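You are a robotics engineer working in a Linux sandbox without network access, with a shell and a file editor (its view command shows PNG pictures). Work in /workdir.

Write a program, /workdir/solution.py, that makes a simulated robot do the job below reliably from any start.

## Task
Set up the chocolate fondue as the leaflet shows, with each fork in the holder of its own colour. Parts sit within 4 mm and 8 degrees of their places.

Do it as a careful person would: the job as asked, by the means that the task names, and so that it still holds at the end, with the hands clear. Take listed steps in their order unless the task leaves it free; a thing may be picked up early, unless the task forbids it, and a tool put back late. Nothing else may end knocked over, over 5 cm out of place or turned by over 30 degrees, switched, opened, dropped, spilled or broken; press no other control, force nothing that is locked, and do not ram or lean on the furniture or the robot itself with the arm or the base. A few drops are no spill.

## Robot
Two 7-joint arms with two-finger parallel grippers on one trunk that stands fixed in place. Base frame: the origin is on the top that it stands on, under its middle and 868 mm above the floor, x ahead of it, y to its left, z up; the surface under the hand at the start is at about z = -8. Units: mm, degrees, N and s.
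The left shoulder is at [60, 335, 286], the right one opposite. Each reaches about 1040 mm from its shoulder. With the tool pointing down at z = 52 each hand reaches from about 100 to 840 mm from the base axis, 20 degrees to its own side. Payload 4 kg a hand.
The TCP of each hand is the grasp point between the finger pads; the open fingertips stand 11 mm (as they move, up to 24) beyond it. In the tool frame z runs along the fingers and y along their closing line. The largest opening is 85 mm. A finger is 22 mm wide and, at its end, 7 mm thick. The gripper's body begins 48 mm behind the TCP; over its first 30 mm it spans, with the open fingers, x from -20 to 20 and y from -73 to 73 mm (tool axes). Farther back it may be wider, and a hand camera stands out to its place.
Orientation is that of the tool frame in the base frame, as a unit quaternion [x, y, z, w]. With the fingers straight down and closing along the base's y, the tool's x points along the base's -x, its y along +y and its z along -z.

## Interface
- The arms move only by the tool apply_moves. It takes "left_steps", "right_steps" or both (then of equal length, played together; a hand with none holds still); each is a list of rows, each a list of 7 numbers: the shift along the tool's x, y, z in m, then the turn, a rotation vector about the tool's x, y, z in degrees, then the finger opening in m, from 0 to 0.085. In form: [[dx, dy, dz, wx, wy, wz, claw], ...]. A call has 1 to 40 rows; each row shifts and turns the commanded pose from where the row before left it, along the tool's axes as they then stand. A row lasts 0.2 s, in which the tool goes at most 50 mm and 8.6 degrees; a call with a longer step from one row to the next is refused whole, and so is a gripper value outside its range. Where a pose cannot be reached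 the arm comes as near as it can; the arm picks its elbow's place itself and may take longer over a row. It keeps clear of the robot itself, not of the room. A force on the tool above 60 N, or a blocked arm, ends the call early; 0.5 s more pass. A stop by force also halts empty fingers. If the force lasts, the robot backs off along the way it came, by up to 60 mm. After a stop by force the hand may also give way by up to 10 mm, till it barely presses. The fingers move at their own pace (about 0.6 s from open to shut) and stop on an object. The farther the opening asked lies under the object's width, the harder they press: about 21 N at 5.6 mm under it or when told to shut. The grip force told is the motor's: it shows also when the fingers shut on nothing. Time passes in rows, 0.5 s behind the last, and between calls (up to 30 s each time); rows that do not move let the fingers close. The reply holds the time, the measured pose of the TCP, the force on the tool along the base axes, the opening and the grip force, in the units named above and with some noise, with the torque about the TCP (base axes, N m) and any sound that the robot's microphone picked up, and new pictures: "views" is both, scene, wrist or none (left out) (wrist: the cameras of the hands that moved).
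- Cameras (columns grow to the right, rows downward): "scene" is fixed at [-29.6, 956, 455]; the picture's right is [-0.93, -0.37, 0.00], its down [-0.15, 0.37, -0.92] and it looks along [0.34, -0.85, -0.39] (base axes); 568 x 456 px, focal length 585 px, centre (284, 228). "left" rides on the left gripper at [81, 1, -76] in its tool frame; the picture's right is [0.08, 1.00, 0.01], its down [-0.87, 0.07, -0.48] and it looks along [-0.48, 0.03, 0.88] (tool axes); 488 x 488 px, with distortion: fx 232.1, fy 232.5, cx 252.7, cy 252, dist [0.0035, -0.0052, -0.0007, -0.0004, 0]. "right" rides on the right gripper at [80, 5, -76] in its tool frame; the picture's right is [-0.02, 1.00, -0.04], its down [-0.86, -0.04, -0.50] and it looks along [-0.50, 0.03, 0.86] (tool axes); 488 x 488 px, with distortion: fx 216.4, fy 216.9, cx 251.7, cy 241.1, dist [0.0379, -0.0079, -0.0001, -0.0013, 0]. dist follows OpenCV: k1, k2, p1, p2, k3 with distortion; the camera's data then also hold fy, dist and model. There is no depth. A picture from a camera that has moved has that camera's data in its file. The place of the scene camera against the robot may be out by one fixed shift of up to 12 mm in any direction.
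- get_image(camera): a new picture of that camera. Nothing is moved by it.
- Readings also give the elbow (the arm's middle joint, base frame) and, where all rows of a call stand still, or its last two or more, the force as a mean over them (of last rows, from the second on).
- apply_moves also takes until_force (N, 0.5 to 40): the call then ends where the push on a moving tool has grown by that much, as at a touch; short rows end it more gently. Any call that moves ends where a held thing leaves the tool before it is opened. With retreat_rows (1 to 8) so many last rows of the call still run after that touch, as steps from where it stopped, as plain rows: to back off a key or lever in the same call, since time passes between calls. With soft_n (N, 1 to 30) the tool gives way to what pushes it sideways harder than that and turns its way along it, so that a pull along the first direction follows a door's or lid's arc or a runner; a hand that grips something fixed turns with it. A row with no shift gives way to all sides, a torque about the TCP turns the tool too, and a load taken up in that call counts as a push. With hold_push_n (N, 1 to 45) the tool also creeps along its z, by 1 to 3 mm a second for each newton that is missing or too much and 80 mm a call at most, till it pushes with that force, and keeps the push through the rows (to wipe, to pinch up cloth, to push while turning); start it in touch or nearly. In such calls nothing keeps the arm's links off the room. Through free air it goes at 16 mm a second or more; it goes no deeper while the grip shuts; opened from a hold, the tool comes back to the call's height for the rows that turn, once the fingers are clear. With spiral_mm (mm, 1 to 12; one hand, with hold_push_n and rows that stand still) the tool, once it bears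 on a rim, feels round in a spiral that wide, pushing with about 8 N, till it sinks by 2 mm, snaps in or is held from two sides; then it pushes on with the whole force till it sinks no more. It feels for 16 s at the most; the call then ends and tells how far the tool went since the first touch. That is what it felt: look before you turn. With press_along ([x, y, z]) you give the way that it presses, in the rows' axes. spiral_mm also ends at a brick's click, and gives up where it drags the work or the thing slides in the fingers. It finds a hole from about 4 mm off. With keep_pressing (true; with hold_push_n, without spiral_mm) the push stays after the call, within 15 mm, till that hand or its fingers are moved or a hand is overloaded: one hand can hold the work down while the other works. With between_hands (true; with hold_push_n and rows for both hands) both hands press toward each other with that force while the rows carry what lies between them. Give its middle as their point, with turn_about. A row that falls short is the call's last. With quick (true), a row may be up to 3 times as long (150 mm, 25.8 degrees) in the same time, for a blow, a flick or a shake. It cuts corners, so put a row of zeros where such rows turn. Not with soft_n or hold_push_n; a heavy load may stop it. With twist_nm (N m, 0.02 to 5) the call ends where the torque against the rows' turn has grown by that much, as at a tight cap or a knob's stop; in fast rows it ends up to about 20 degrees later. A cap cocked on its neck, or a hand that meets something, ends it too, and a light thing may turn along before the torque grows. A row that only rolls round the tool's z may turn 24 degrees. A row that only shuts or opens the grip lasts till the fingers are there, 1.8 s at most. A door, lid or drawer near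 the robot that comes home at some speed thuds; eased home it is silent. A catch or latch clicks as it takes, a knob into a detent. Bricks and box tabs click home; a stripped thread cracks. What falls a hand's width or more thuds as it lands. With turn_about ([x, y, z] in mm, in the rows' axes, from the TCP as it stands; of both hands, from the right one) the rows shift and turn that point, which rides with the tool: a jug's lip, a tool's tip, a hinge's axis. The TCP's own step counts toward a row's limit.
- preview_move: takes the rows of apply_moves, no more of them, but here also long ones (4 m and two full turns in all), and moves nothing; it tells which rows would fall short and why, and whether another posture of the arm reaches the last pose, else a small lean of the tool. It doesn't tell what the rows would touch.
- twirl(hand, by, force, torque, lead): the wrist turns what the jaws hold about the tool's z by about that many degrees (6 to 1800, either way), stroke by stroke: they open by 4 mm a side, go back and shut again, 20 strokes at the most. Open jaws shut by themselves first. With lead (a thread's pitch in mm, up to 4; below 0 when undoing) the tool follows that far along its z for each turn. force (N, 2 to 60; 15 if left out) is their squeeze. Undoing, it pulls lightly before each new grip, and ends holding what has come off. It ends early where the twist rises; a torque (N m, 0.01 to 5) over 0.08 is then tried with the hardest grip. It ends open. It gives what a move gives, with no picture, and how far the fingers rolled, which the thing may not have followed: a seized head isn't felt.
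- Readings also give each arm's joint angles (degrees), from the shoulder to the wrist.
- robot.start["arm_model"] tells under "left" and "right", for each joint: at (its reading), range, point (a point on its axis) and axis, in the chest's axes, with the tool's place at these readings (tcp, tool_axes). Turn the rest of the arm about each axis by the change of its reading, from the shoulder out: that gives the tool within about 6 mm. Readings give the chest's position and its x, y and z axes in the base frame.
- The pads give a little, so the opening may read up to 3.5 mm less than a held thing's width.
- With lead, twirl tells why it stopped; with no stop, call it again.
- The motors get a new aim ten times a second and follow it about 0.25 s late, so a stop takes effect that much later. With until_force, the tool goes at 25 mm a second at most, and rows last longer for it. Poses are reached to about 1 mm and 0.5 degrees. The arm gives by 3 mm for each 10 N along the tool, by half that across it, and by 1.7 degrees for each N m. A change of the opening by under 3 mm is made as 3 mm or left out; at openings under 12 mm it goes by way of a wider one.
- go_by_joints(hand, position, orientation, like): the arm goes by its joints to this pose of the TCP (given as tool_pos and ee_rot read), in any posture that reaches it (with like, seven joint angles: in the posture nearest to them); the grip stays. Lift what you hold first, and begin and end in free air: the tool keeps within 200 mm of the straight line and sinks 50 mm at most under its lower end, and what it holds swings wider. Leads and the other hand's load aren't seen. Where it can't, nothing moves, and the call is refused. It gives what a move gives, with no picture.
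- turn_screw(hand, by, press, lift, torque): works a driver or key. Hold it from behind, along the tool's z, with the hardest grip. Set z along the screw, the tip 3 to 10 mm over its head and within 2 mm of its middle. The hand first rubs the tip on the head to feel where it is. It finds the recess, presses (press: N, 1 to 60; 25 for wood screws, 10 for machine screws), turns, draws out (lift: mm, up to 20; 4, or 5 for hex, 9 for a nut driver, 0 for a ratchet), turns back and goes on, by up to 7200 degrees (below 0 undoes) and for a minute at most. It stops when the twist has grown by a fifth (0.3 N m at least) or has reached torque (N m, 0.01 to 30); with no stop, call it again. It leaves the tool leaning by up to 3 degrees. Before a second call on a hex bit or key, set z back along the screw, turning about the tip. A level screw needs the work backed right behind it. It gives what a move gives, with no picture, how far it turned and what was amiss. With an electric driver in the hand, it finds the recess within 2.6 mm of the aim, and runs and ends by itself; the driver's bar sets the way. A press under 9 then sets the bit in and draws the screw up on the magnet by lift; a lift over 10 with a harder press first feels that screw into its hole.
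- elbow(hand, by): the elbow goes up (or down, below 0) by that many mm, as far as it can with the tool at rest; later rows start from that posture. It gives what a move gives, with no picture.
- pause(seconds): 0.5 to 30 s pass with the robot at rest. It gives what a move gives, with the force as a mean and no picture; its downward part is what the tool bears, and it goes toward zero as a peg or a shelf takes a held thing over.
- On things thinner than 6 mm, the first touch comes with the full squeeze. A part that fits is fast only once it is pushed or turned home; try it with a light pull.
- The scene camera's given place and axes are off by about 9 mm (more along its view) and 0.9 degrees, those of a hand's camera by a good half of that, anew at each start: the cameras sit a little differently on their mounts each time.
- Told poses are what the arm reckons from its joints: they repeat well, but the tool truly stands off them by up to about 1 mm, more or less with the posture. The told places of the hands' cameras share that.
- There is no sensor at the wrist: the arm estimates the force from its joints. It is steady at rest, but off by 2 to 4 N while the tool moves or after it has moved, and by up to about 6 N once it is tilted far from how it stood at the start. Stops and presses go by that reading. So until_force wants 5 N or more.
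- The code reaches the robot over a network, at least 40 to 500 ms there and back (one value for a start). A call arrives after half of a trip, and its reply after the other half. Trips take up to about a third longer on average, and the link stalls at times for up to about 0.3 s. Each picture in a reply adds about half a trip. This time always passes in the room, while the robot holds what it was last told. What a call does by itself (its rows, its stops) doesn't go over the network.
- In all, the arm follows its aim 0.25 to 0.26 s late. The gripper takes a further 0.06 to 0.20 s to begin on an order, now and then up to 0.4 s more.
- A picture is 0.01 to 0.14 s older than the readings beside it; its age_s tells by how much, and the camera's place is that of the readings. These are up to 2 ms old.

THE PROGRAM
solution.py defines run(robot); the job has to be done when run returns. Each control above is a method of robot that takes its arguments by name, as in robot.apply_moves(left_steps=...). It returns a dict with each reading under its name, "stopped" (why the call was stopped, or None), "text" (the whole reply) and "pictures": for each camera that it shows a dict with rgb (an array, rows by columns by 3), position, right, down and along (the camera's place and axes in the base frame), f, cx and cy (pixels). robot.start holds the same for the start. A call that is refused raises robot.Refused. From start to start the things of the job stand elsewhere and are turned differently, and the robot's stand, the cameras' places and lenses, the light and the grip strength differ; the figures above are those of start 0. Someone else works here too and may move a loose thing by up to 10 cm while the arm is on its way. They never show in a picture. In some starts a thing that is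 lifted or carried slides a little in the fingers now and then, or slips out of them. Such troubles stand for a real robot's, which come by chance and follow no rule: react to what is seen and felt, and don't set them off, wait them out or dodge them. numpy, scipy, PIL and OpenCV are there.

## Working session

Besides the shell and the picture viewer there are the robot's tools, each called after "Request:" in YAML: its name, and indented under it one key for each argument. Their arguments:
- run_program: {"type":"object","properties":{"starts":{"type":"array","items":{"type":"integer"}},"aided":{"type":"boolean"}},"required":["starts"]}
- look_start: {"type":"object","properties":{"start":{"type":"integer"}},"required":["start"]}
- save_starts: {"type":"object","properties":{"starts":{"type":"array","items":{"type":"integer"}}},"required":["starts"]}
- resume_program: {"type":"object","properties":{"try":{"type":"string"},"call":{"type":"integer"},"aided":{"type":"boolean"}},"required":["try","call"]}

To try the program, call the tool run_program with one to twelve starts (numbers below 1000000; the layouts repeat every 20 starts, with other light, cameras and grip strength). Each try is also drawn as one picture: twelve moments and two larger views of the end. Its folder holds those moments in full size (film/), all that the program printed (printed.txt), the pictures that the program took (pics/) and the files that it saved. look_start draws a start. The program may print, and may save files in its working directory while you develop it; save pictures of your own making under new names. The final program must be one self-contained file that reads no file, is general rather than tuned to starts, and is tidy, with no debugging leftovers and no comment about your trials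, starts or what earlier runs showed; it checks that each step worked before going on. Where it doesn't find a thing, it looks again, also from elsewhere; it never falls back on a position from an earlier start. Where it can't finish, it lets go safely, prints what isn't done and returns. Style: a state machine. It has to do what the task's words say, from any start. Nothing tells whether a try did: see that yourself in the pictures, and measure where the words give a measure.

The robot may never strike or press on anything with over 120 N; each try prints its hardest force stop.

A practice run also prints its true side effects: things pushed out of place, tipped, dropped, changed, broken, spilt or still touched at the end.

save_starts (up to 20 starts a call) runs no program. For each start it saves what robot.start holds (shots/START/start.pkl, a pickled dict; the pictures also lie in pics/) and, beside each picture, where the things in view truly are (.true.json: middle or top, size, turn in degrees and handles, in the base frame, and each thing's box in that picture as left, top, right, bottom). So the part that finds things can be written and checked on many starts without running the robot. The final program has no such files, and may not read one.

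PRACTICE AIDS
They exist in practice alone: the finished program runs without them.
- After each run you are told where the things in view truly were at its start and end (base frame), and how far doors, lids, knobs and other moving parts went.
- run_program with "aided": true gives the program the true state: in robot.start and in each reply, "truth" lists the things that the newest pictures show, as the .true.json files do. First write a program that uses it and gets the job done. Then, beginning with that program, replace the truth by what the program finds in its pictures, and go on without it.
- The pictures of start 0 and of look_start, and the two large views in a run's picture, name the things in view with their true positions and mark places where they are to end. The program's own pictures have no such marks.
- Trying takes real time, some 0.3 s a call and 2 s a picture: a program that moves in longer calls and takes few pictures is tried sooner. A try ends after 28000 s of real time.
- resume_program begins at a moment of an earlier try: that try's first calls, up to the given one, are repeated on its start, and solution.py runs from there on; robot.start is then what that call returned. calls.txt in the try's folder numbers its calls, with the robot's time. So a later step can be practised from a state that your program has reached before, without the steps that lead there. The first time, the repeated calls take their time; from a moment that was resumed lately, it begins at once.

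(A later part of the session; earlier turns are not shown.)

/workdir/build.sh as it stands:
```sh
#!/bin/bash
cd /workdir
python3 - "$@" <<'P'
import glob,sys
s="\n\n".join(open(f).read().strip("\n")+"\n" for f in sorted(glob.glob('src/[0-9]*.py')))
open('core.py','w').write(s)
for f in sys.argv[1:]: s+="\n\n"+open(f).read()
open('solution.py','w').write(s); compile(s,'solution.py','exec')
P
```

```bash
cd /workdir && cat src/40_fit.py src/42_tumbled.py src/50_arm.py
```

```text
# ---------------------------------------------------------------- finding and fitting parts

def paint(view, name):
    """For each pixel, how well it matches a paint, from 0 to 1."""
    hue, saturation, _ = cv2.split(cv2.cvtColor(view.colour / 255, cv2.COLOR_RGB2HSV))
    shade = view.grey / np.median(view.grey[view.clear > 0])
    if name == "iron":
        return np.float32(ramp(shade, 0.65, 0.45) * ramp(saturation, 0.5, 0.3))
    if name == "grey":
        return np.float32(ramp(saturation, 0.26, 0.14))
    middle, width, least = {"red": (0, 15, 0.3), "copper": (22, 10, 0.45), "yellow": (53, 10, 0.42),
                            "green": (122, 40, 0.25), "blue": (214, 28, 0.25)}[name]
    return np.float32(ramp(np.abs(wrap(hue - middle)), width + 2, width - 2)
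                      * ramp(saturation, least - 0.06, least + 0.06) * ramp(shade, 0.15, 0.25))


def contrast_image(view):
    r, g, b = cv2.split(view.colour)
    return cv2.merge([view.grey, r - g, b - g])


def edge_field(image):
    """Edge strength times (cos, sin) of twice the direction across the edge."""
    image = blur(image, 0.7)
    gy, gx = np.gradient(image / (blur(image[..., 0], 4)[..., None] + 20), axis=(0, 1))
    tensor = np.stack([(gx * gx - gy * gy).sum(2), (2 * gx * gy).sum(2)], -1)
    return tensor / ((gx * gx + gy * gy).sum(2)[..., None] + 0.03 ** 2)


def candidates(kind, views, centre, half, count):
    """The likeliest spots for a part that stands upright within a box round `centre`: [(score, point)]."""
    step = 1.5
    reach = step * np.ceil(max(p[3] for p in kind.probes) / step)
    floor = grid(Pose(np.asarray(centre, float)), half[0] + reach, half[1] + reach, step)
    offsets = grid(Pose(np.zeros(3)), reach, reach, step)
    distance, direction = norm(offsets), 2 * np.arctan2(offsets[..., 1], offsets[..., 0])
    paints = {name: [paint(v, name) for v in views] for name in {p[0] for p in kind.probes} - {"rim"}}
    score = 0
    for name, z, inner, outer, weight in kind.probes:
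        points = floor + z * UP
        seen = [v.sample(v.clear, points) > 0.99 for v in views]
        total = np.maximum(np.sum(seen, 0), 3)
        band = (distance >= inner) & (distance <= outer)
        kernel = np.float32(weight * band / band.sum())
        if name == "rim":
            mean = sum(edge_field(v.sample(contrast_image(v), points)) * s[..., None]
                       for v, s in zip(views, seen)) / total[..., None]
            layers = [(mean[..., 0], kernel * np.cos(direction)), (mean[..., 1], kernel * np.sin(direction))]
        else:
            layers = [(sum(v.sample(p, points) * s for v, p, s in zip(views, paints[name], seen)) / total, kernel)]
        score = score + sum(cv2.filter2D(np.float32(layer), -1, np.float32(k)) for layer, k in layers)
    inner = slice(int(reach / step), -int(reach / step))
    score, floor, found = score[inner, inner], floor[inner, inner], []
    for _ in range(count):
        at = np.unravel_index(score.argmax(), score.shape)
        found.append((float(score[at]), floor[at]))
        score[norm(floor - floor[at]) < max(16, 0.6 * kind.radius)] = -1
    return found


def blocked(tubes, points, eye, both_ways):
    """Whether the line of sight to each point runs through the tubes (if both_ways, also behind it)."""
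    ray = eye - points
    rise = np.where(np.abs(ray[:, 2]) < 1e-6, 1e-6, ray[:, 2])
    flat = ray[:, :2]
    hit = np.zeros(len(points), bool)
    for t in tubes:
        ends = np.sort([(t.z0 + 0.2 - points[:, 2]) / rise, (t.z1 - 0.2 - points[:, 2]) / rise], 0)
        first, last = np.maximum(ends[0], np.where(both_ways, -9, 0)), np.minimum(ends[1], 1)
        start = points[:, :2] - (t.x, t.y)
        nearest = np.clip(-(start * flat).sum(1) / ((flat * flat).sum(1) + 1e-9), first, last)
        near, a, b = (norm(start + s[:, None] * flat) for s in (nearest, first, last))
        hit |= (first < last) & (near < min(t.radius, t.top_radius) - 0.2) & (np.maximum(a, b) > t.hole + 0.2 * (t.hole > 0))
    return hit


def outline(tubes, eye):
    """Points and directions of the edges of a part that show from `eye`, in the part's axes."""
    points, directions, marked = [], [], []
    for t in (t for t in tubes if t.drawn):
        middle = np.array([t.x, t.y, 0])
        circles = {(t.z0, t.radius), (t.z1, t.top_radius), (t.z0, t.hole), (t.z1, t.hole)} | {(t.z1, r) for r in t.marked}
        for z, r in sorted(c for c in circles if c[1] > 2):
            a = around(int(np.clip(1.8 * r, 12, 64)))
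            points.append(middle + polar(r, a, z))
            directions.append(polar(1, a + 90))
            marked.append(np.full(len(a), z == t.z1 and r in t.marked))
        bearing = np.degrees(np.arctan2(eye[1] - t.y, eye[0] - t.x))
        away = np.hypot(eye[0] - t.x, eye[1] - t.y)
        share = (np.arange(int((t.z1 - t.z0) / 3)) + 0.5) * 3 / (t.z1 - t.z0)
        for side in (-1, 1) if away > 1.3 * t.radius else ():
            a = bearing + side * np.degrees(np.arccos(t.radius / away))
            low, high = polar(t.radius, a, t.z0), polar(t.top_radius, a, t.z1)
            points.append(middle + low + share[:, None] * (high - low))
            directions.append(np.tile(unit(high - low), (len(share), 1)))
            marked.append(np.zeros(len(share), bool))
    points, directions, marked = map(np.concatenate, (points, directions, marked))
    shown = ~blocked(tubes, points, eye, ~marked)
    return points[shown], directions[shown]


def find_edges(view, points, directions, reach):
    """Looks across each model edge for the picture's edge, up to `reach` mm away.

    Returns the normals of the planes through the camera and the edges, and which edges were found.
    """
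    pixels = view.project(points)
    along = unit(view.project(points + 0.1 * directions) - pixels)
    across = along[:, ::-1] * (1, -1)
    span = np.maximum(reach * view.focal[0] / norm(points - view.pose.p), 1.2)[:, None]
    offsets = span * np.linspace(-1, 1, 17)
    line = pixels[:, None] + offsets[..., None] * across[:, None]
    image = contrast_image(view)
    ahead, behind = (sum(lookup(image, line + (side * across + k * along)[:, None]) for k in (-1, 0, 1)) / 3
                     for side in (0.8, -0.8))
    strength = norm(ahead - behind) / ((ahead + behind)[..., 0].mean(1, keepdims=True) / 2 + 20)
    crest = (strength[:, 1:-1] >= strength[:, :-2]) & (strength[:, 1:-1] >= strength[:, 2:])
    best = 1 + (crest * strength[:, 1:-1] * np.hanning(23)[4:-4]).argmax(1)
    row = np.arange(len(points))
    found = crest[row, best - 1] & (strength[row, best] > 0.05)
    shift = offsets[row, best] + span[:, 0] / 8 * peak(*(strength[row, best + k] for k in (-1, 0, 1)))
    rays = view.rays(pixels + np.where(found, shift, 0)[:, None] * across) @ view.pose.R.T
    return unit(np.cross(rays, directions)), found


def visible_outline(kind, pose, view, others):
    points, directions = outline(kind.tubes, pose.inverse()(view.pose.p))
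    points, directions = pose(points), directions @ pose.R.T
    shown = view.sample(view.clear, points) > 0.99
    shown &= norm(np.cross(unit(points - view.pose.p), directions)) > 0.2
    for other in others:
        into = other.pose.inverse()
        shown &= ~blocked(other.kind.tubes, into(points), into(view.pose.p), False)
    return points[shown], directions[shown]


@dataclass
class Fit:
    pose: Pose
    support: float = 0.0    # share of the model's edges that the pictures show
    count: int = 0          # number of the model's edge points that were in view
    growth: float = 1.0


def fit(kind, pose, views, spread, reaches=(3, 2, 1.2), others=(), growth=0.0, pivot=None):
    """Moves a part's model onto the edges in the views.

    `spread` is how far the pose may be off: (x, y, z, about x, about y, about z), in the axes of
    `pivot`, or else in the part's own.
    """
    pivot, result, drift = pivot or pose, Fit(pose), np.zeros(7)
    on_pivot = pivot.inverse() @ pose
    prior = np.diag(1 / np.maximum([*spread[:3], *np.radians(spread[3:]), growth], 1e-5))
    for reach in reaches:
        rows, errors, scales, count = [], [], [], 0
        for view in views:
            points, directions = visible_outline(kind.scaled(result.growth), result.pose, view, others)
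            count += len(points)
            if len(points):
                normals, found = find_edges(view, points, directions, reach)
                points, normals = points[found], normals[found]
                arm = points - pivot(drift[:3])
                rows.append(np.column_stack([normals @ pivot.R, np.cross(arm, normals) @ pivot.R, (arm * normals).sum(1)]))
                errors.append(((points - view.pose.p) * normals).sum(1))
                scales.append(0.2 + 0.3 * norm(points - view.pose.p) / view.focal[0])
        if not count:
            return Fit(pose)
        rows, errors, scales = map(np.concatenate, (rows, errors, scales))
        x = np.zeros(7)
        for loose in np.geomspace(max(reach / 0.5, 1), 1, 6):
            weight = 0.5 / scales / np.sqrt(1 + ((errors + rows @ x) / (scales * loose)) ** 2)
            x = np.linalg.lstsq(np.vstack([rows * weight[:, None], prior]),
                                -np.concatenate([errors * weight, prior @ drift]), rcond=None)[0]
        drift += x
        support = (np.abs(errors + rows @ x) < 1.6 * scales).sum() / count
        result = Fit(pivot @ Pose(drift[:3].copy(), turn(np.degrees(drift[3:6]))) @ on_pivot, support, count, 1 + drift[6])
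    return result


def paint_at(views, name, points, unseen=0.5):
    """How well the views show a paint at each of the points."""
    seen = [v.sample(v.clear, points) > 0.99 for v in views]
    return (sum(v.sample(paint(v, name), points) * s for v, s in zip(views, seen)) + 0.01 * unseen) / (sum(seen) + 0.01)


def turned_to_key(kind, pose, views):
    """The pose, turned about its axis till the part's eyes, dots or handle lie where they are seen."""
    name, points, share = kind.key
    yaws = np.arange(0, kind.period, 1.0)
    score = np.sign(share) * paint_at(views, name, np.array([pose(points @ spin(y).T) for y in yaws])).mean(1)
    top = np.clip(score - 0.5 * (score.max() + np.median(score)), 0, None)
    top *= np.abs(wrap(yaws - yaws[score.argmax()], kind.period)) < 20
    phase = np.angle((top * np.exp(2j * np.pi * yaws / kind.period)).sum())
    return pose @ Pose(np.zeros(3), spin(phase * kind.period / (2 * np.pi)))


def settle(kind, point, views, others=()):
    """The best fit of a part near a candidate spot: upright if that fits well, else leaning."""
    pose = Pose(point)
    if kind.period:
        pose = turned_to_key(kind, pose, views)
    best = fit(kind, pose, views, (3, 3, 1, 1, 1, 2), (3, 2, 1.2), others)
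    top = Pose(kind.height * UP)
    leans = [np.zeros(3)] + [polar(0.7 * kind.may_lean, a) for a in around(6) if kind.may_lean > 3]
    for lean in leans:
        if best.support > 0.75 and lean.any():
            break
        start = (pose @ top).nudged(np.r_[0, 0, 0, lean]) @ top.inverse()
        tried = fit(kind, start, views, (8, 8, 5, 12, 12, 2), (6, 4, 2.5, 1.5, 1.2), others)
        if tried.support > best.support + 0.03:
            best = tried
    return replace(best, pose=turned_to_key(kind, best.pose, views)) if kind.period not in (0, 120) else best


def convincing(kind, found, views):
    """Whether a fit shows that the part is really there."""
    if kind.key and paint_at(views, kind.key[0], found.pose(kind.key[1]), unseen=1).mean() < kind.key[2]:
        return False
    return found.support >= kind.least[1]
# ---------------------------------------------------------------- parts that have fallen

def smoothness(view):
    """One where the picture is plain or shows a straight edge, zero on the granite's speckles."""
    return np.float32(ramp(cv2.cornerMinEigenVal(np.log(blur(view.grey, 0.7) + 12), 4), 0.003, 0.0006))


class Likeness:
    """Rates many guesses at once of where a part's middle is and which way its axis points."""
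    POINTS = 40

    def __init__(self, kind, views, known, ground):
        self.kind, self.views = kind, views
        self.ground, self.above_all = ground, Terrain(ground, known).maps[-1]
        cloud = np.concatenate([thing.surface(2) for thing in known])
        self.clear = [v.clear_of(cloud) for v in views]
        middle = kind.height / 2 * UP
        tubes = [t for t in kind.tubes if not (t.x or t.y)]
        outlines = [outline(tubes, middle + polar(300, a)[[1, 2, 0]]) for a in range(5, 180, 10)]
        picks = [np.linspace(0, len(points) - 1, self.POINTS).astype(int) for points, _ in outlines]
        self.outlines = np.array([[p[k] - middle, p[k] + d[k] - middle] for (p, d), k in zip(outlines, picks)])
        self.probes = [(name, polar((inner + outer) / 2, around(6 if outer > 6 else 1), z) - middle, weight)
                       for name, z, inner, outer, weight in kind.probes if name != "rim"]
        self.edges = [blur(edge_field(contrast_image(v)), 1) * clear[..., None] for v, clear in zip(views, self.clear)]
        self.paints = {name: [blur(paint(v, name) * (smoothness(v) if name in ("iron", "grey") else 1), 1) * clear
                              for v, clear in zip(views, self.clear)] for name, _, _ in [kind.coat, *self.probes]}

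    def coat_at(self, points):
        return sum(v.sample(image, points) for v, image in zip(self.views, self.paints[self.kind.coat[0]]))

    def out_of_rest(self, middles, axes):
        """How far the part's axis would reach into the ground, or one half of it would hang in the air."""
        points = [middles + share * self.kind.height * axes for share in (-0.5, -0.25, 0, 0.25, 0.5)]
        sunk = np.array([self.ground[Terrain.cells(p)] - p[:, 2] for p in points])
        aloft = np.array([p[:, 2] - self.above_all[Terrain.cells(p)] for p in points]) - self.kind.radius
        return sunk.max(0).clip(0) + np.maximum(aloft[:3].min(0), aloft[2:].min(0)).clip(0)

    def __call__(self, middles, axes):
        total, seen = 0, 0
        for k, view in enumerate(self.views):
            toward = unit(view.pose.p - middles)
            side = unit(np.cross(axes, toward))
            facing = np.stack([np.cross(side, axes), side, axes], 1)
            aspect = np.degrees(np.arccos(0.999 * (toward * axes).sum(1))).astype(int) // 10
            pixels = view.project(middles[:, None, None] + self.outlines[aspect] @ facing[:, None])
            x, y = np.moveaxis(unit(pixels[:, 1] - pixels[:, 0]), -1, 0)
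            edges = lookup(self.edges[k], pixels[:, 0])
            total += 2 * (edges[..., 0] * (y * y - x * x) - edges[..., 1] * 2 * x * y).mean(1)
            for name, points, weight in self.probes:
                total += weight * view.sample(self.paints[name][k], middles[:, None] + points @ facing).mean(1)
            seen += lookup(view.clear + self.clear[k], pixels[:, 0]).mean(1) / 2
        return total / np.maximum(seen, 3) - 0.03 * self.out_of_rest(middles, axes)


def fallen_poses(kind, views, space, known, ground, count=10):
    """Likely poses, in any posture, of a part that shows its paint at some of the points of `space`."""
    dice, likeness = np.random.default_rng(0), Likeness(kind, views, known, ground)
    _, z, radius = kind.coat
    evidence = np.float64(likeness.coat_at(space)) ** 4 + 1e-9
    tries = 40000
    axes = unit(dice.normal(size=(tries, 3)))
    middles = (space[dice.choice(len(space), tries, p=evidence / evidence.sum())]
               - (dice.uniform(*z, (tries, 1)) - kind.height / 2) * axes
               + radius * unit(np.cross(axes, dice.normal(size=(tries, 3)))))
    scores = np.concatenate([likeness(middles[k:k + 4000], axes[k:k + 4000]) for k in range(0, tries, 4000)])
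    reach = max(kind.height / 2, kind.tubes[0].radius)
    for keep, step in zip(np.geomspace(4000, 300, 40).astype(int), np.geomspace(5, 0.5, 40)):
        best = np.argsort(-scores)[:keep]
        middles, axes, scores = middles[best], axes[best], scores[best]
        turned = unit(axes + dice.normal(0, step / reach, (keep, 3)))
        shifted = (middles + dice.normal(0, 0.4 * step, (keep, 3)) + dice.normal(0, step, (keep, 1)) * axes
                   + dice.uniform(-0.5, 0.5, (keep, 1)) * kind.height * (turned - axes))
        new = likeness(shifted, turned)
        better = new > scores
        middles[better], axes[better], scores[better] = shifted[better], turned[better], new[better]
    found = []
    while len(found) < count and scores.max() > 0:
        k = scores.argmax()
        found.append((scores[k], Pose(middles[k] - kind.height / 2 * axes[k], pointing(axes[k]))))
        scores[norm(middles - middles[k]) + reach * norm(axes - axes[k]) < 12] = 0
    return found


def fit_fallen(kind, views, space, known, ground):
    """Fits of a part in any posture, the likeliest first."""
    rated, upset = [], Pose(kind.height * UP, turn([0, 180, 0]))
    for score, guess in fallen_poses(kind, views, space, known, ground):
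        for pose in (guess, guess @ upset):
            if kind.grip.lying or pose.lean < 90:
                found = fit(kind, pose, views, (4, 4, 4, 6, 6, 0), (4, 2.5), known)
                pose = turned_to_key(kind, found.pose, views) if kind.period > 90 else Pose(found.pose.p, pointing(found.pose.axis))
                found = fit(kind, pose, views, (4, 4, 4, 6, 6, 2), others=known)
                if found.count > 60:
                    rated.append((score + 3 * found.support, found))
    return [found for _, found in sorted(rated, key=lambda pair: -pair[0])]
# ---------------------------------------------------------------- the arms

TOUCH = 7.0


class Trouble(Exception):
    """A step did not work."""


def pose_of(stance):
    """The pose of a stance: x, y, z, yaw, tilt and roll, where the yaw counts whole turns of the wrist too."""
    return Pose(stance[:3], frame(*stance[3:]))


def sweep(stances, speed=30.0, rate=7.0):
    """Poses along straight lines through the stances, at most `speed` mm and `rate` degrees apart."""
    poses = []
    for a, b in zip(stances, stances[1:]):
        count = int(np.ceil(max(norm(b[:3] - a[:3]) / speed, np.abs(b[3:] - a[3:]).sum() / rate)))
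        poses += [pose_of(a + (b - a) * (k + 1) / count) for k in range(count)]
    return poses


class Arm:
    UPPER_ARM, FOREARM, WRIST = 421.0, 314.5, 310.0
    CORNERS = np.array([[0, 75, -50], [0, -75, -50], [100, 0, -95], [82, 0, -155], [-60, 0, -100],
                        [46, 0, -310], [-46, 0, -310], [0, 46, -310], [0, -46, -310]])

    def __init__(self, link, name):
        self.link, self.name = link, name
        self.side = 1 if name == "left" else -1
        self.shoulder = np.array([60.0, 335.0 * self.side, 286.0])
        self.opening = 85.0
        self.mounting, self.white = np.zeros(6), np.ones(3)

    def reading(self, key):
        return np.array(self.link.reply[f"{self.name}_{key}"], float)

    @property
    def tool(self):
        return Pose(self.reading("tool_pos"), Rotation.from_quat(self.reading("ee_rot")).as_matrix())

    @property
    def gap(self):
        return float(self.reading("finger_gap"))

    @property
    def stance(self):
        return self.stance_at(self.tool, self.reading("joint angles")[6])

    def stance_at(self, tool, wrist_roll=0.0):
        return np.r_[tool.p, angles(tool.R, self.bearing(tool) - 180 - self.side * wrist_roll)]

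    def bearing(self, tool):
        wrist = tool.p - self.WRIST * tool.axis - self.shoulder
        return np.degrees(np.arctan2(wrist[1], wrist[0]))

    def ease(self, tool):
        """How far the arm is from its joint limits and from the other arm's column, roughly in degrees."""
        wrist = tool.p - self.WRIST * tool.axis - self.shoulder
        out, span = np.hypot(*wrist[:2]), norm(wrist)
        bend = (span ** 2 - self.UPPER_ARM ** 2 - self.FOREARM ** 2) / (2 * self.UPPER_ARM * self.FOREARM)
        if abs(bend) >= 1 or out < 110:
            return -90.0
        bend = np.arccos(bend)
        slope = np.arctan2(wrist[2], out) - np.arctan2(self.UPPER_ARM * np.sin(bend),
                                                       self.UPPER_ARM * np.cos(bend) + self.FOREARM)
        bearing = self.bearing(tool)
        forearm = polar(np.cos(slope), bearing, np.sin(slope))
        hinge = unit(np.cross(forearm, tool.axis))
        pitch, twist, roll = np.degrees(np.arccos(np.clip(
            [forearm @ tool.axis, hinge @ polar(1, bearing + 90), -hinge @ tool.R[:, 1]], -1, 1)))
        bend = np.degrees(bend)
        room = norm(tool(self.CORNERS)[:, :2] - self.shoulder[:2] * (1, -1)).min() - 90
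        return min(2 * (145 - bend), bend - 20, 117 - pitch, pitch - 12, 80 - twist, 0.6 * (172 - roll), 0.7 * room)

    def rows(self, poses):
        steps = [a.inverse() @ b for a, b in zip([self.tool] + poses, poses)]
        return {f"{self.name}_steps": np.array([[*s.p / 1000, *rotvec(s.R), self.opening / 1000] for s in steps]).tolist()}

    def can_follow(self, stances):
        """Asks the robot whether the arm could go through the stances, without moving it."""
        poses = sweep([self.stance] + stances, 400, 60)
        return "fall short" not in self.link.ask("preview_move", **self.rows(poses))["text"]

    def follow(self, poses, still=1, views="none", **options):
        """Runs the tool through the poses.  Returns why the robot stopped early, or None."""
        poses = poses + [poses[-1] if poses else self.tool] * still
        while poses:
            batch, poses = poses[:40], poses[40:]
            reply = self.link.call("apply_moves", **self.rows(batch), views="none" if poses else views, **options)
            if reply["stopped"]:
                return reply["stopped"]
            if not options and (norm(self.tool.p - batch[-1].p) > 8 or norm(rotvec(self.tool.R.T @ batch[-1].R)) > 3):
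                raise Trouble(f"the {self.name} arm did not get where it was sent")
        return None

    def travel(self, stances, **options):
        """A move through free air."""
        stopped = self.follow(sweep([self.stance] + stances), **options)
        if stopped:
            raise Trouble(stopped)

    def move(self, goal, speed, **options):
        """A straight move to a pose nearby.  Returns why it stopped early, or None."""
        start = self.stance
        return self.follow(sweep([start, np.r_[goal.p, angles(goal.R, start[3])]], speed), **options)

    def feel_to(self, goal, speed):
        """Moves toward the goal till something is in the way.  Returns how far short of it the tool is."""
        for _ in range(4):
            before = self.tool.p
            if not self.move(goal, speed, until_force=TOUCH) or norm(self.tool.p - before) < 2:
                break
        return norm(self.tool.p - goal.p)

    def set_fingers(self, opening):
        self.opening = float(np.clip(opening, 0, 85))
        self.follow([], still=2)

    def unwind(self, tool):
        """Goes to a pose in free air with the elbow upright."""
        bearing = self.bearing(tool)
        like = [-self.side * bearing, 15, 0, 85, 0, 80, self.side * (bearing - 180 - self.stance_at(tool)[3])]
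        self.link.call("go_by_joints", hand=self.name, position=tool.p.tolist(), like=[float(a) for a in like],
                       orientation=Rotation.from_matrix(tool.R).as_quat().tolist())

    def look(self):
        self.follow([], views="wrist")
        if self.name not in self.link.reply["pictures"]:
            raise Trouble(f"the {self.name} camera gave no picture")
        view = View(self.link.reply["pictures"][self.name], self.tool, self.gap)
        view.adjust(self.mounting, self.white)
        return view


class Link:
    """The robot and its newest readings."""

    def __init__(self, robot):
        self.robot, self.reply = robot, robot.start

    def ask(self, control, **arguments):
        try:
            return getattr(self.robot, control)(**arguments)
        except self.robot.Refused as refusal:
            raise Trouble(f"the robot refused {control}: {refusal}") from None

    def call(self, control, **arguments):
        self.reply = self.ask(control, **arguments)
        return self.reply
```

```bash
cd /workdir && cat src/60_plan.py src/70_scene.py; cat dev.py exp4.py t21.py t20.py drop.py
```

```text
# ---------------------------------------------------------------- planning

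RELEASE_PLAY = 12.0


def hand_points(gap):
    """Points on the hand in tool axes: (the pads, the rest of the fingers, the body)."""
    fingers = finger_bodies(gap)
    return np.concatenate(fingers[:2]), np.concatenate(fingers[2:]), np.concatenate(PALM + BEHIND_PALM)


class Terrain:
    """The height of everything on the table, as maps that are grown by several margins."""
    CORNER, CELL, SHAPE = np.array([-50.0, -750.0]), 1.5, (520, 1000)
    MARGINS = (1.5, 3, 6, 9, 15, 24)

    def __init__(self, ground, items):
        heights = ground.copy()
        for item in items:
            points = item.surface()
            np.maximum.at(heights, self.cells(points), points[:, 2])
        self.maps, done = [], 0
        for margin in self.MARGINS:
            size = 2 * round((margin - done) / self.CELL) + 1
            heights = cv2.dilate(heights, cv2.getStructuringElement(cv2.MORPH_ELLIPSE, (size, size)))
            self.maps.append(heights + margin)
            done = margin

    @classmethod
    def cells(cls, points):
        index = np.clip(np.round((points[:, :2] - cls.CORNER) / cls.CELL).astype(int), 0, np.array(cls.SHAPE) - 1)
        return index[:, 0], index[:, 1]

    @classmethod
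    def points(cls):
        index = np.stack(np.indices(cls.SHAPE), -1)
        return np.concatenate([cls.CORNER + cls.CELL * index, 0 * index[..., :1]], -1)

    def clearance(self, points):
        """The widest of the margins that the points keep from everything beside and below them."""
        cells, kept = self.cells(points), 0.0
        for margin, heights in zip(self.MARGINS, self.maps):
            if (points[:, 2] < heights[cells]).any():
                break
            kept = margin
        return kept

    def lift_needed(self, points):
        """How much higher the points must be to keep the widest margin."""
        return float((self.maps[-1][self.cells(points)] - points[:, 2]).max())


def standing_grasps(kind):
    """Ways to hold a part that is about upright: (cost, the tool's pose in the part's axes)."""
    grip = kind.grip
    for yaw in around(48):
        wall = grip.offset * frame(yaw)[:, 1]
        if any((t.x or t.y) and norm(wall[:2] - (t.x, t.y)) < t.radius + 22 for t in kind.tubes):
            continue
        for tilt in range(-40, 41, 5):
            R, aside = frame(yaw, tilt), np.clip(0.25 * tilt, -7, 7)
            for rank, tip in enumerate(grip.tips):
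                touch = wall + (tip + (PAD_HALF_WIDTH - abs(aside)) * np.sin(np.radians(abs(tilt)))) * UP
                yield 2 * rank, Pose(touch - R @ [aside, 0, tip_reach(grip.width)], R)


def lying_grasps(kind):
    """Ways to hold a fallen part with the corners of the pads, which reach a little beyond its axis."""
    grip = kind.grip
    for yaw, tilt in product(around(12), range(-170, 181, 10)):
        R, a = frame(yaw, tilt), np.radians(tilt)
        for (rank, height), beyond in product(enumerate(grip.lying), np.minimum(11, grip.width / 2 + np.array([5, -2, -3.2]))):
            inset = beyond / (abs(np.sin(a)) + abs(np.cos(a)))
            touch = [np.copysign(PAD_HALF_WIDTH - inset, -np.sin(2 * a)), 0, tip_reach(grip.width) - inset]
            yield rank + 40 / beyond, Pose(height * UP - R @ touch, R)


def strain(arm, tool):
    """A cost that is zero where the arm reaches straight down with ease, and endless where it does not reach."""
    _, tilt, roll = angles(tool.R)
    if abs(tilt) > 62 or abs(roll) > 30:
        return np.inf
    ease = min(arm.ease(tool), arm.ease(tool.moved(70 * UP)))
    slant = 0.003 * tilt ** 2 + 0.005 * max(tilt, 0) ** 2 + 0.01 * roll ** 2
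    return np.inf if ease < 2 else slant + 0.02 * max(0, 22 - ease) ** 2


def crowding(terrain, tool, hand):
    """A cost for the hand's nearness to things, endless where it would touch them."""
    pads, fingers, body = (terrain.clearance(tool(points)) for points in hand)
    return 12 / pads + 30 / fingers + 60 / body if pads and fingers >= 3 and body >= 3 else np.inf


@dataclass
class Plan:
    """How one arm takes an item to its place."""
    cost: float
    arm: Arm
    item: Item
    held: Pose      # the tool, in the part's axes
    opening: float
    place: Pose     # where the part is to end


def resting_places(base, kind, held, lean):
    """Poses on the board, standing or lying along it, in which a part that is held so can be set down."""
    tilt = np.degrees(np.arctan2(held.R[2, 0], held.R[2, 2])) + 180
    places = []
    for yaw, side in product((0, 180) if lean else around(12), {lean, -lean}):
        R = frame(base.pose.yaw + yaw, wrap(tilt + side)) @ held.R.T
        raised = kind.grip.width / 2 if lean else kind.height / 2
        for x, y in product((-390, -300, -240, 240, 300, 360), (-70, -10, 50, 110)):
            spot = base.pose(np.array([x, y, -SLAB_THICKNESS]) * base.size)
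            places.append(Pose(spot + raised * UP - kind.height / 2 * R[:, 2], R))
    return places


def best_place(arm, terrain, held, targets, hand):
    """Of the part's poses that will do, the best for a tool at `held` in the part's axes: (cost, pose)."""
    best = np.inf, None
    for cost, k in sorted((strain(arm, target @ held), k) for k, target in enumerate(targets)):
        if cost >= best[0]:
            break
        cost += crowding(terrain, (targets[k] @ held).moved(6 * UP), hand)
        if cost < best[0]:
            best = cost, targets[k]
    return best


def plan_grasps(arm, item, terrain, targets, failed):
    """Some cheap and different ways to pick the item up and to set it down at one of `targets(arm, held)`."""
    grip, options = item.kind.grip, []
    for cost, held in (standing_grasps if item.pose.lean < 45 else lying_grasps)(item.kind):
        pick = item.pose @ held
        cost += strain(arm, pick)
        if cost < np.inf:
            cost += sum(8 for other in failed if norm(rotvec(other.R.T @ pick.R)) < 25)
            options += [(cost + extra, held, min(grip.width + spare, 85)) for spare, extra in ((24, 0), (13, 3), (7, 14))]
    hands = {opening: hand_points(opening) for opening in {o[2] for o in options}}
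    picks = [(cost + crowding(terrain, item.pose @ held, hands[opening]), held, opening)
             for cost, held, opening in options]
    plans, releasing = [], hand_points(grip.width + RELEASE_PLAY)
    for cost, held, opening in sorted(picks, key=lambda o: o[0]):
        if cost == np.inf or len(plans) == 12:
            break
        if all(norm(rotvec(plan.held.R.T @ held.R)) > 12 for plan in plans):
            more, target = best_place(arm, terrain, held, targets(arm, held), releasing)
            if target:
                plans.append(Plan(cost + more, arm, item, held, opening, target))
    return plans


def route(arm, terrain, start, goal, body, floor):
    """Stances that take the tool up, across and down to the goal, with all of `body` above the floor."""
    def crossing(via):
        flat = [np.r_[s[:2], 0, s[3:]] for s in (start, via, goal)]
        level = max(max(terrain.lift_needed(points), floor - points[:, 2].min())
                    for points in (pose(body) for pose in [pose_of(flat[0])] + sweep(flat, 25)))
        stances = [np.r_[s[:2], max(s[2], level), s[3:]] for s in (start, via, goal)]
        ease = min((arm.ease(pose) for pose in sweep(stances, 25)), default=90)
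        return 30 * max(0, 8 - ease), level + 0.3 * (via[0] - middle[0]), stances

    middle = (start + goal) / 2
    ways = [crossing(middle)]
    if ways[0][0] > 0:
        ways += [crossing(np.r_[middle[:3] + (ahead, 0, 0), start[3:] + share * (goal[3:] - start[3:])])
                 for ahead in (0, 50, 110) for share in (0, 0.5, 1)]
    return min(ways, key=lambda way: way[0] + way[1])[2] + [goal]
# ---------------------------------------------------------------- what is known of the table

def camera_at(eye, yaw, tilt):
    R = frame(yaw, tilt)
    return Pose(np.asarray(eye, float) - R @ CAMERA_IN_TOOL, R)


def looking_at(point, distance, yaw, tilt):
    """A tool pose from which the camera sees the point just clear of the fingers."""
    return camera_at(point - distance * frame(yaw, tilt) @ polar(1, 105)[[0, 2, 1]], yaw, tilt)


class Base:
    """The granite base as one hand's camera has measured it."""

    def __init__(self, views, slab):
        found = {}
        for colour in COLOURS:
            holder = Kind("holder", BASE.tubes[:1], [(colour, 36, 5, 10, 0.6), (colour, 20, 0, 9, 0.4),
                                                     (colour, 36, 15, 20, -0.7)])
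            score, found[colour] = candidates(holder, views, slab.p, (150, 150), 1)[0]
            if score < 0.4:
                raise Trouble(f"the {colour} holder is not in sight")
        seen = np.array([found[c] for c in COLOURS])
        middle = seen.mean(0)
        ahead = np.sign((found["blue"] + found["green"] - 2 * middle) @ slab.R[:, 0])
        axes = slab.R @ np.diag([ahead, ahead, 1])
        local = (seen - middle) @ axes
        spots = np.sign(local) * np.abs(HOLDER_SPOTS[0])
        match = (local @ [1, 1j, 0]) @ (spots @ [1, -1j, 0]) / (spots ** 2).sum()
        rough = Pose(middle, axes @ spin(np.degrees(np.angle(match))))
        fits = [fit(BASE.scaled(abs(match)), rough @ Pose(np.zeros(3), spin(half_turn)), views,
                    (3, 3, 0.1, 0, 0, 2), (2, 1.2, 1), growth=0.03) for half_turn in (0, 180)]
        if fits[0].support < max(0.6, fits[1].support):
            raise Trouble("the base does not look as the leaflet shows")
        self.pose, self.size = Pose(fits[0].pose.p, spin(fits[0].pose.yaw)), abs(match) * fits[0].growth
        self.holders = dict(zip(COLOURS, spots))
        sheets = np.array([SlabPicture(self.pose).of(v) for v in views])
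        sheets = np.ma.masked_equal(sheets, 0)
        self.speckles = np.float32(np.ma.median(sheets * 128 / sheets.mean((1, 2), keepdims=True), 0).filled(0))

    def seen_in(self, view, search=8):
        """The base's pose according to one view, from its speckles; None if too few of them show."""
        pose = self.pose
        for reach in (search, 3):
            sheet = SlabPicture(pose)
            pixels = sheet.track(self.speckles, view, reach)
            good = np.isfinite(pixels[:, 0])
            if good.sum() < 10:
                return None
            rays, spots = view.rays(pixels[good]), pose.inverse()(sheet.place(sheet.spots[good]))

            def misfit(x):
                moved = pose.nudged(np.r_[x[:3], 0, 0, x[3]])
                apart = (view.on_level(rays, moved.p[2]) - moved(spots))[:, :2].ravel()
                return np.r_[soften(apart / 0.25), (moved.p[2] - self.pose.p[2]) / 0.3]

            result = least_squares(misfit, np.zeros(4))
            pose = pose.nudged(np.r_[result.x[:3], 0, 0, result.x[3]])
        return pose if np.median(np.abs(result.fun)) < 1.5 else None

    def anchor(self, view):
        """Corrects a view's place by where it shows the base."""
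        view.pose = self.pose @ (self.seen_in(view) or self.pose).inverse() @ view.pose
        return view

    @property
    def board_level(self):
        return self.pose.p[2] - SLAB_THICKNESS * self.size

    def ground(self):
        """Heights of the table, the board and the slab, with room left for what stands round the board."""
        x, y, _ = np.moveaxis(self.pose.inverse()(Terrain.points()), -1, 0) / self.size
        beside, behind = np.abs(x - BOARD_MIDDLE[0]) - BOARD_HALF[0], y - BOARD_MIDDLE[1] - BOARD_HALF[1]
        on_board = (beside < 0) & (np.abs(y - BOARD_MIDDLE[1]) < BOARD_HALF[1])
        heights = np.where(on_board, 0, -BOARD_THICKNESS)
        heights = np.where((np.abs(x) < 134) & (np.abs(y) < 84), SLAB_THICKNESS, heights)
        heights = np.where((x < 0) & (beside > 39) & (y > 0), 42, heights)
        heights = np.where((x < 0) & (beside > 110), 85, heights)
        heights = np.where((behind > 15) & (x < 290), np.minimum(1.9 * (behind - 15), 270), heights)
        return np.float32(self.board_level + heights * self.size)


def find_glass(views, base):
    """The drinking glass that stands beyond the board's left end."""
    beyond = base.pose(np.array([-520, 0, -SLAB_THICKNESS * base.size]))
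    (_, point), kind = max(((candidates(kind, views, beyond, (160, 70), 1)[0], kind) for kind in GLASSES),
                           key=lambda found: found[0][0])
    return Item(kind, Pose(point))
# ======================= DEV TAIL =======================
import pickle as _pk, time as _tm, traceback as _tb
_LOG=[]; _TXT=[]; _ST={'state':'', 'step':'','quiet':0}
def _f(v,d=1): return '['+' '.join(f'{x:.{d}f}' for x in np.ravel(v))+']'
def _n(*a): _TXT.append(' '.join(str(x) for x in a))
def _ps(p): return f'{_f(p.p)} lean {p.lean:.1f} yaw {p.yaw:.1f}'
_NM=lambda st:{'burner cup':'cup','fuel tub':'fuel','pot':'chocolate pot'}.get(st,st.replace('fork','dip').rstrip(' 123'))
_print=print
def print(*a): _n('PRINT',*a); _print(*[str(x)[:110] for x in a])
_ask=Link.ask
def _logged(self,control,**a):
    r=_ask(self,control,**a); h=a.get('hand') or ('left' if 'left_steps' in a else 'right'); _ST['n']=_ST.get('n',0)+1
    if control=='preview_move':
        if 'fall short' in r['text']: _n('  preview',r['text'][:170])
        return r
    e={k:v for k,v in r.items() if k!='pictures'}; e['pictures']={}; e['n']=_ST['n']
    for c,p in (r.get('pictures') or {}).items():
        if c==h or c=='scene': e['pictures'][c]=dict(p)
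    job=_ST['job']; e['in_hand']=job.in_hand and (job.in_hand.p,job.in_hand.R)
    _LOG.append((_ST['step'],_ST['state'],h,e))
    if _ST['state'] not in('find_base','measure_base','survey','search') or r['stopped'] or 'out of reach' in r['text']:
        R=Rotation.from_quat(r[h+'_ee_rot']).as_matrix()
        _n(f"  #{_ST['n']} {h[0]} {control[:2]} {len(a.get(h+'_steps',[]))}",*[k[:5] for k in a if k not in(h+'_steps','views','hand','position','like','orientation')],'p',_f(r[h+'_tool_pos']),'a',_f(angles(R,-150)),'F',_f(r[h+'_contact_force']),'gap',r[h+'_finger_gap'],'j',_f(r[h+'_joint angles'],0),'STOP '+str(r['stopped'])[:90] if r['stopped'] else '', 'PIC' if e['pictures'] else '')
        known=('t:','left_','right_','chest','left joints','right joints')
        for l in r['text'].split('\n'):
            if l.strip() and not l.startswith(known) and l.strip()!=str(r['stopped']): _n('     TEXT',l[:200])
        nm=_NM(_ST['step'])
        if e['pictures']:
            for t in r.get('truth') or []:
                if nm and nm in t['name'] and 'centre' in t and (nm!='leg' or norm(np.array(t['centre'][:2])-r[h+'_tool_pos'][:2])<35): _n('     TRUE',t['name'],t['centre'],'z',t.get('foot_top_z'),'tilt',t.get('tilt'),'yaw',t.get('yaw'))
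    return r
Link.ask=_logged
def _wrap(name):
    f=getattr(Fondue,name)
    def g(self,*a,**k):
        _ST['state']=name; _ST['step']=getattr(getattr(self,'step',None),'name',''); _n('==',_ST['step'],name,f"t={self.link.reply['t']}")
        out=f(self,*a,**k)
        if name=='measure_base':
            b=self.bases.get(self.arm.name); b and _n('  base',_ps(b.pose),round(b.size,4),_f(self.arm.mounting,2))
        if name in('survey','search'):
            for i in self.loose: _n('  loose',i.kind.name,_ps(i.pose))
        if name=='choose' and out==self.approach: P=self.plan; _n('  plan',self.step.name,P.arm.name,_f(angles((P.item.pose@P.held).R,-150),0),'held',_f(angles(P.held.R),0),'open',round(P.opening),'cost',round(P.cost,1),'place',_ps(P.place))
        if name in('seat',) and self.in_hand: _n('  part rel target',_ps(self.target.inverse()@self.arm.tool@self.in_hand))
        return out
    g.__name__=name; setattr(Fondue,name,g)
for _name in 'find_base measure_base survey search choose approach grasp lift carry seat centre rest release verify recover audit finish'.split():
    if hasattr(Fondue,_name): _wrap(_name)
_fit=fit
def fit(kind,pose,views,*a,**k):
    r=_fit(kind,pose,views,*a,**k)
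    if 0: _n(f'   fit {kind.name} v{len(views)} sup {r.support:.2f} n {r.count} ok {int(convincing(kind,r,views))} d',_f(r.pose.p-pose.p),'rot',_f(rotvec(r.pose.R@pose.R.T)),'->',_ps(r.pose))
    return r
_conf=Fondue.confirm
def _c(self,item,views,*a):
    r=_conf(self,item,views,*a); f=_fit(item.kind,r or item.pose,views,(1,1,.5,.3,.3,.5),others=[t for t in self.things() if t is not item])
    _n(f'   confirm {item.kind.name} v{len(views)} sup {f.support:.2f} n {f.count}',r and ('d '+_f(r.p-item.pose.p)+' -> '+_ps(r)+' mid '+_f(r(item.kind.height/2*UP)))); return r
Fondue.confirm=_c
_hold=Fondue.check_hold
def _h(self,view):
    a,g=self.in_hand,self.grasped; _hold(self,view); f=_fit(self.step.kind,view.tool@self.in_hand,[view],(.1,)*6,(1.2,))
    _n(f'   hold sup {f.support:.2f} n {f.count}','SLID' if g is not self.grasped else '','d',_f(self.in_hand.p-g.p),'rot',_f(rotvec(self.in_hand.R@g.R.T)),'->',_ps(view.tool@self.in_hand))
Fondue.check_hold=_h
_insp=Fondue.inspect
def _i(self,item):
    st=_ST['state']; _ST['state']='inspect'; _n('   INSPECT',item.kind.name,'mid',_f(item.middle),'lean',round(item.pose.lean)); n=len(self.loose); _insp(self,item); _ST['state']=st
    _n('   INSPECTED',len(self.loose)==n and (_f(self.loose[-1].middle),round(self.loose[-1].pose.lean,1),_f(self.loose[-1].pose.axis,2)))
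Fondue.inspect=_i
_ff=Fondue.find_fallen
def _g(self,kind,*a):
    r=_ff(self,kind,*a); _n('   fallen',kind.name,*[f'{f.support:.2f}@{_f(f.pose(kind.height/2*UP),0)}{_f(f.pose.axis,2)}' for f in r[:4]]); return r
Fondue.find_fallen=_g
_fs=Fondue.find_standing
def _k(self,kind,*a):
    r=_fs(self,kind,*a); r and _n('   standing',kind.name,f'{r.support:.2f}',_ps(r.pose)); return r
Fondue.find_standing=_k
_seen=Base.seen_in
def _s(self,view,*a,**k):
    r=_seen(self,view,*a,**k); _n('   base seen',None if r is None else (_f(r.p-self.pose.p,2),round(float(r.yaw-self.pose.yaw),2))); return r
Base.seen_in=_s
def run(robot):
    job=_ST['job']=Fondue(robot); job.MOST_SETBACKS=10
    try: job.run()
    except Exception: _n(_tb.format_exc()); _print(_tb.format_exc()[-600:])
    finally:
        open('log.txt','w').write('\n'.join(_TXT)+'\n')
        for *_,e in _LOG:
            for p in e['pictures'].values(): p['rgb']=cv2.imencode('.jpg',np.ascontiguousarray(np.uint8(p['rgb'])[...,::-1]),[cv2.IMWRITE_JPEG_QUALITY,98,cv2.IMWRITE_JPEG_SAMPLING_FACTOR,cv2.IMWRITE_JPEG_SAMPLING_FACTOR_444])[1]
        _pk.dump(dict(log=_LOG,cal={h:(a.mounting,a.white) for h,a in job.arms.items()},bases={h:(b.pose.p,b.pose.R,b.size) for h,b in job.bases.items()}),open('log.pkl','wb'))
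# drop some parts once on their way, then let the program recover
_carry0=Fondue.carry
def _carry(self):
    if self.step.name not in _ST['drops']: return _carry0(self)
    _ST['drops'].remove(self.step.name); arm=self.arm; rng=_ST['rng']
    goal = self.plan.place.moved((self.step.entry + 25) * UP) @ self.in_hand.inverse()
    poses=sweep([arm.stance]+self.way(self.terrain(), arm.stance, arm.stance_at(goal), Item(self.step.kind, self.in_hand)))[:40]
    k=int(rng.integers(3,max(4,int(len(poses)*0.5)))); rows=arm.rows(poses[:k+3])
    for r in list(rows.values())[0][k:]: r[6]=min(arm.gap+14,85)/1000
    self.link.call('apply_moves',**rows,views='none'); _n('DROP',self.step.name,k,len(poses)); arm.set_fingers(0)
    raise Trouble('test drop')
Fondue.carry=_carry
_run=run
def run(robot):
    rng=_ST['rng']=np.random.default_rng(int(np.sum(robot.start['pictures']['scene']['rgb'][:50])))
    _ST['drops']=[f'leg {rng.integers(1,4)}',str(rng.choice(COLOURS))+' fork']; _run(robot)
from t20 import *
from drop import *
for r in map(int,sys.argv[1:]):
    V,b,s,T=scene(r); job,b,k=mkjob(0,b,s); known=pickle.load(open(f'known{r}.pkl','rb'))[1:]; o=[]
    for it in known:
        if it.pose.lean<12 or (it.kind.period>90 and it.pose.lean>90) or min(norm(it.middle-t['centre']) for t in T)>(25 if it.kind.period>90 else 5): continue
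        i=[st.kind.name for st in job.steps].index(it.kind.name); job.step=job.steps[i]; job.loose=[it]
        if it.pose.lean>45: it.pose=Pose(it.pose.p,pointing(it.pose.axis))
        for j,x in enumerate(job.steps): x.placed=Item(x.kind,b@Pose(x.spot)) if j<i else None
        for rest in (None,0,90):
            P=min(job.plans_for(it,rest),key=lambda p:p.cost,default=None)
            if P: break
        o.append(f"{it.kind.name[:5]}{it.pose.lean:.0f}:"+(f"{'' if rest is None else f'R{rest}/{P.place.lean:.0f}'}{P.arm.name[0]}{P.cost:.0f}" if P else f'NONE{it.middle.round()}'))
    print(r,' '.join(o),flush=True)
from off import *
import time,sys
def mkjob(s,b=None,k=None):
    class R: start={}
    job=Fondue(R); 
    if b is None: b,k=BASES[s,'left']
    B=Base.__new__(Base); B.pose,B.size=b,k; B.board=b.moved(-18.2*k*UP)
    B.holders=dict(red=HOLDER_SPOTS[1],yellow=HOLDER_SPOTS[0],green=HOLDER_SPOTS[2],blue=HOLDER_SPOTS[3])
    job.bases={'left':B,'right':B}; job.arm=job.arms['left']; job.steps=leaflet_steps(B); return job,b,k
if __name__=='__main__':
  job,b,k=mkjob(0)
  for i in map(int,sys.argv[1:]):
    st=job.steps[i]
    for j,x in enumerate(job.steps): x.placed=Item(x.kind,b@Pose(x.spot)) if j<i else None
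    ter=job.terrain(); K=st.kind; T=[b@Pose(st.spot,spin(y)) for y in range(0,360,15)]
    for spot in ((-290,20),(280,70)) if i<8 else ((280,70),(250,-85)):
        o=[]; t0=time.time()
        for hd in range(0,360,30):
            R=spin(hd)@turn([0,90,0]); c=b(np.r_[spot,-18.2*k+K.grip.width/2+(12 if spot[0]<0 else 0)]); it=Item(K,Pose(c-R[:,2]*K.height/2,R))
            P=min((p for a in job.arms.values() for p in plan_grasps(a,it,ter,lambda h:T,[])),key=lambda p:p.cost,default=None)
            o.append(f"{P.arm.name[0]}{P.cost:.0f}({angles((it.pose@P.held).R)[1]:.0f})" if P else '--')
        print(st.name,spot,' '.join(o),round((time.time()-t0)/12,1),flush=True)
from lg import *
RUNS=(20,22,25,27,28,30)
def scene(r):
    L,b,s=loadrun(f'015_start{r}'); V={z:[mk() for n,step,state,h,e,mk in L if step==z] for z in('left','middle','right')}; T={}
    for n,step,state,h,e,mk in L:
        if step in V:
            for t in e['truth']:
                if 'tilt' in t and any(k in t['name'] for k in('cup','fuel','flame','iron leg','pot','dip')) and not any(k[0]==t['name'] and norm(np.array(k[1])-t['centre'])<6 for k in T): T[t['name'],tuple(t['centre'])]=t
    return V,b,s,list(T.values())
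if __name__=='__main__':
    ims=[]
    for r in RUNS:
        V,b,s,T=scene(r); print(r,' '.join(f"{t['name'].split()[0][:4]}:{t['tilt']}" for t in sorted(T,key=lambda t:t['name'])))
        if r in(20,22,27): ims+=[u8(V[z][i].colour)[:360] for z,i in(('left',3),('middle',3),('right',5))]
    mont(ims,'v/a.png',3,1)
```

```bash
cd /workdir && ./build.sh dev.py exp4.py && sed -i 's/job.step=job.steps\[i\]; job.loose=\[it\]/job.step=job.steps[i]; it.kind=job.step.kind; job.loose=[it]/' t21.py && time python3 t21.py 20 25 28 22 27 30
```

```text
20 fuel 91:R90/90l30 leg103:R90/90l28 red f96:R90/90l37 green96:R90/90l27 blue 90:NONE[263. -86.  28.] yello77:r59
25 flame90:l40 fuel 89:R0/0r37 green97:R90/90l27 yello89:R90/90r27
28 fuel 178:R90/90r41 leg89:l42 red f88:R90/90l42 green97:r57
22 pot r22:l11 fuel 92:R0/0l41 leg92:R90/90r23 leg71:r38 leg75:r45 red f109:R90/90r29 green98:R90/90r58 blue 87:NONE[313. -17.  25.]
27 pot r18:r12 burne30:r16 green90:r45 blue 88:NONE[272. -18.  27.]
30 leg91:l48 red f86:r48 green92:NONE[ 225. -160.   33.] blue 91:R90/90l26
real	1m11.665s
user	1m14.934s
sys	0m0.138s
```

```bash
cd /workdir && ./build.sh dev.py && cat lv.sh rep.py
```

```text
#!/bin/bash
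# lv.sh RUN PATTERN N
grep -A$3 -m1 "$2" /workdir/runs/$1/log.txt | sed 's/ j \[[^]]*\]//; s/STOP stopped in row/STOP/; s/ (\(left\|right\) hand): the force on the tool.*//' | cut -c1-165
"""rep.py RUN..: slides, slips, final offsets"""
from off import *
import sys,glob
NM=lambda st:{'burner cup':'cup','fuel tub':'fuel','pot':'chocolate pot'}.get(st,st.replace('fork','dip').rstrip(' 123'))
for d in sorted(sum((glob.glob(f'runs/{a}*') for a in sys.argv[1:]),[])):
    D=pickle.load(open(d+'/log.pkl','rb')); p,R,s=D['bases']['left']; b=Pose(p,R); ref=None; o=[]; last={}; lastc=None
    for step,state,h,e in D['log']:
        tool=Pose(np.array(e[h+'_tool_pos']),Rotation.from_quat(e[h+'_ee_rot']).as_matrix())
        if e['stopped'] and 'left the tool' in e['stopped']: o.append(f"SLIP {step}/{state}#{e['n']} z{tool.p[2]:.0f}"); ref=None
        if not e['pictures']: continue
        for t in e.get('truth') or []: last[t['name']]=t
        T=[t for t in e.get('truth') or [] if step and NM(step) in t['name'] and 'centre' in t]
        if not T: continue
        t=min(T,key=lambda t:norm(tool.p-t['centre'])); c=tool.inverse()(t['centre'])
        if state=='grasp': ref=c
        elif state in('lift','carry','seat') and ref is not None and norm(c-ref)>2.5: o.append(f"slide {step}/{state}#{e['n']} {(c-ref).round().astype(int)} tilt{t['tilt']}"); ref=c
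    f=[]
    for c in COLOURS:
        t=last.get(c+' dipping fork')
        if t:
            l=b.inverse()(np.array(t['centre'])); f.append(f"{norm(np.abs(l[:2])-np.abs(HOLDER_SPOTS[0,:2])*s):.1f}/{t['tilt']}")
    print(d[5:],'forks',' '.join(f),'|','; '.join(o))
```

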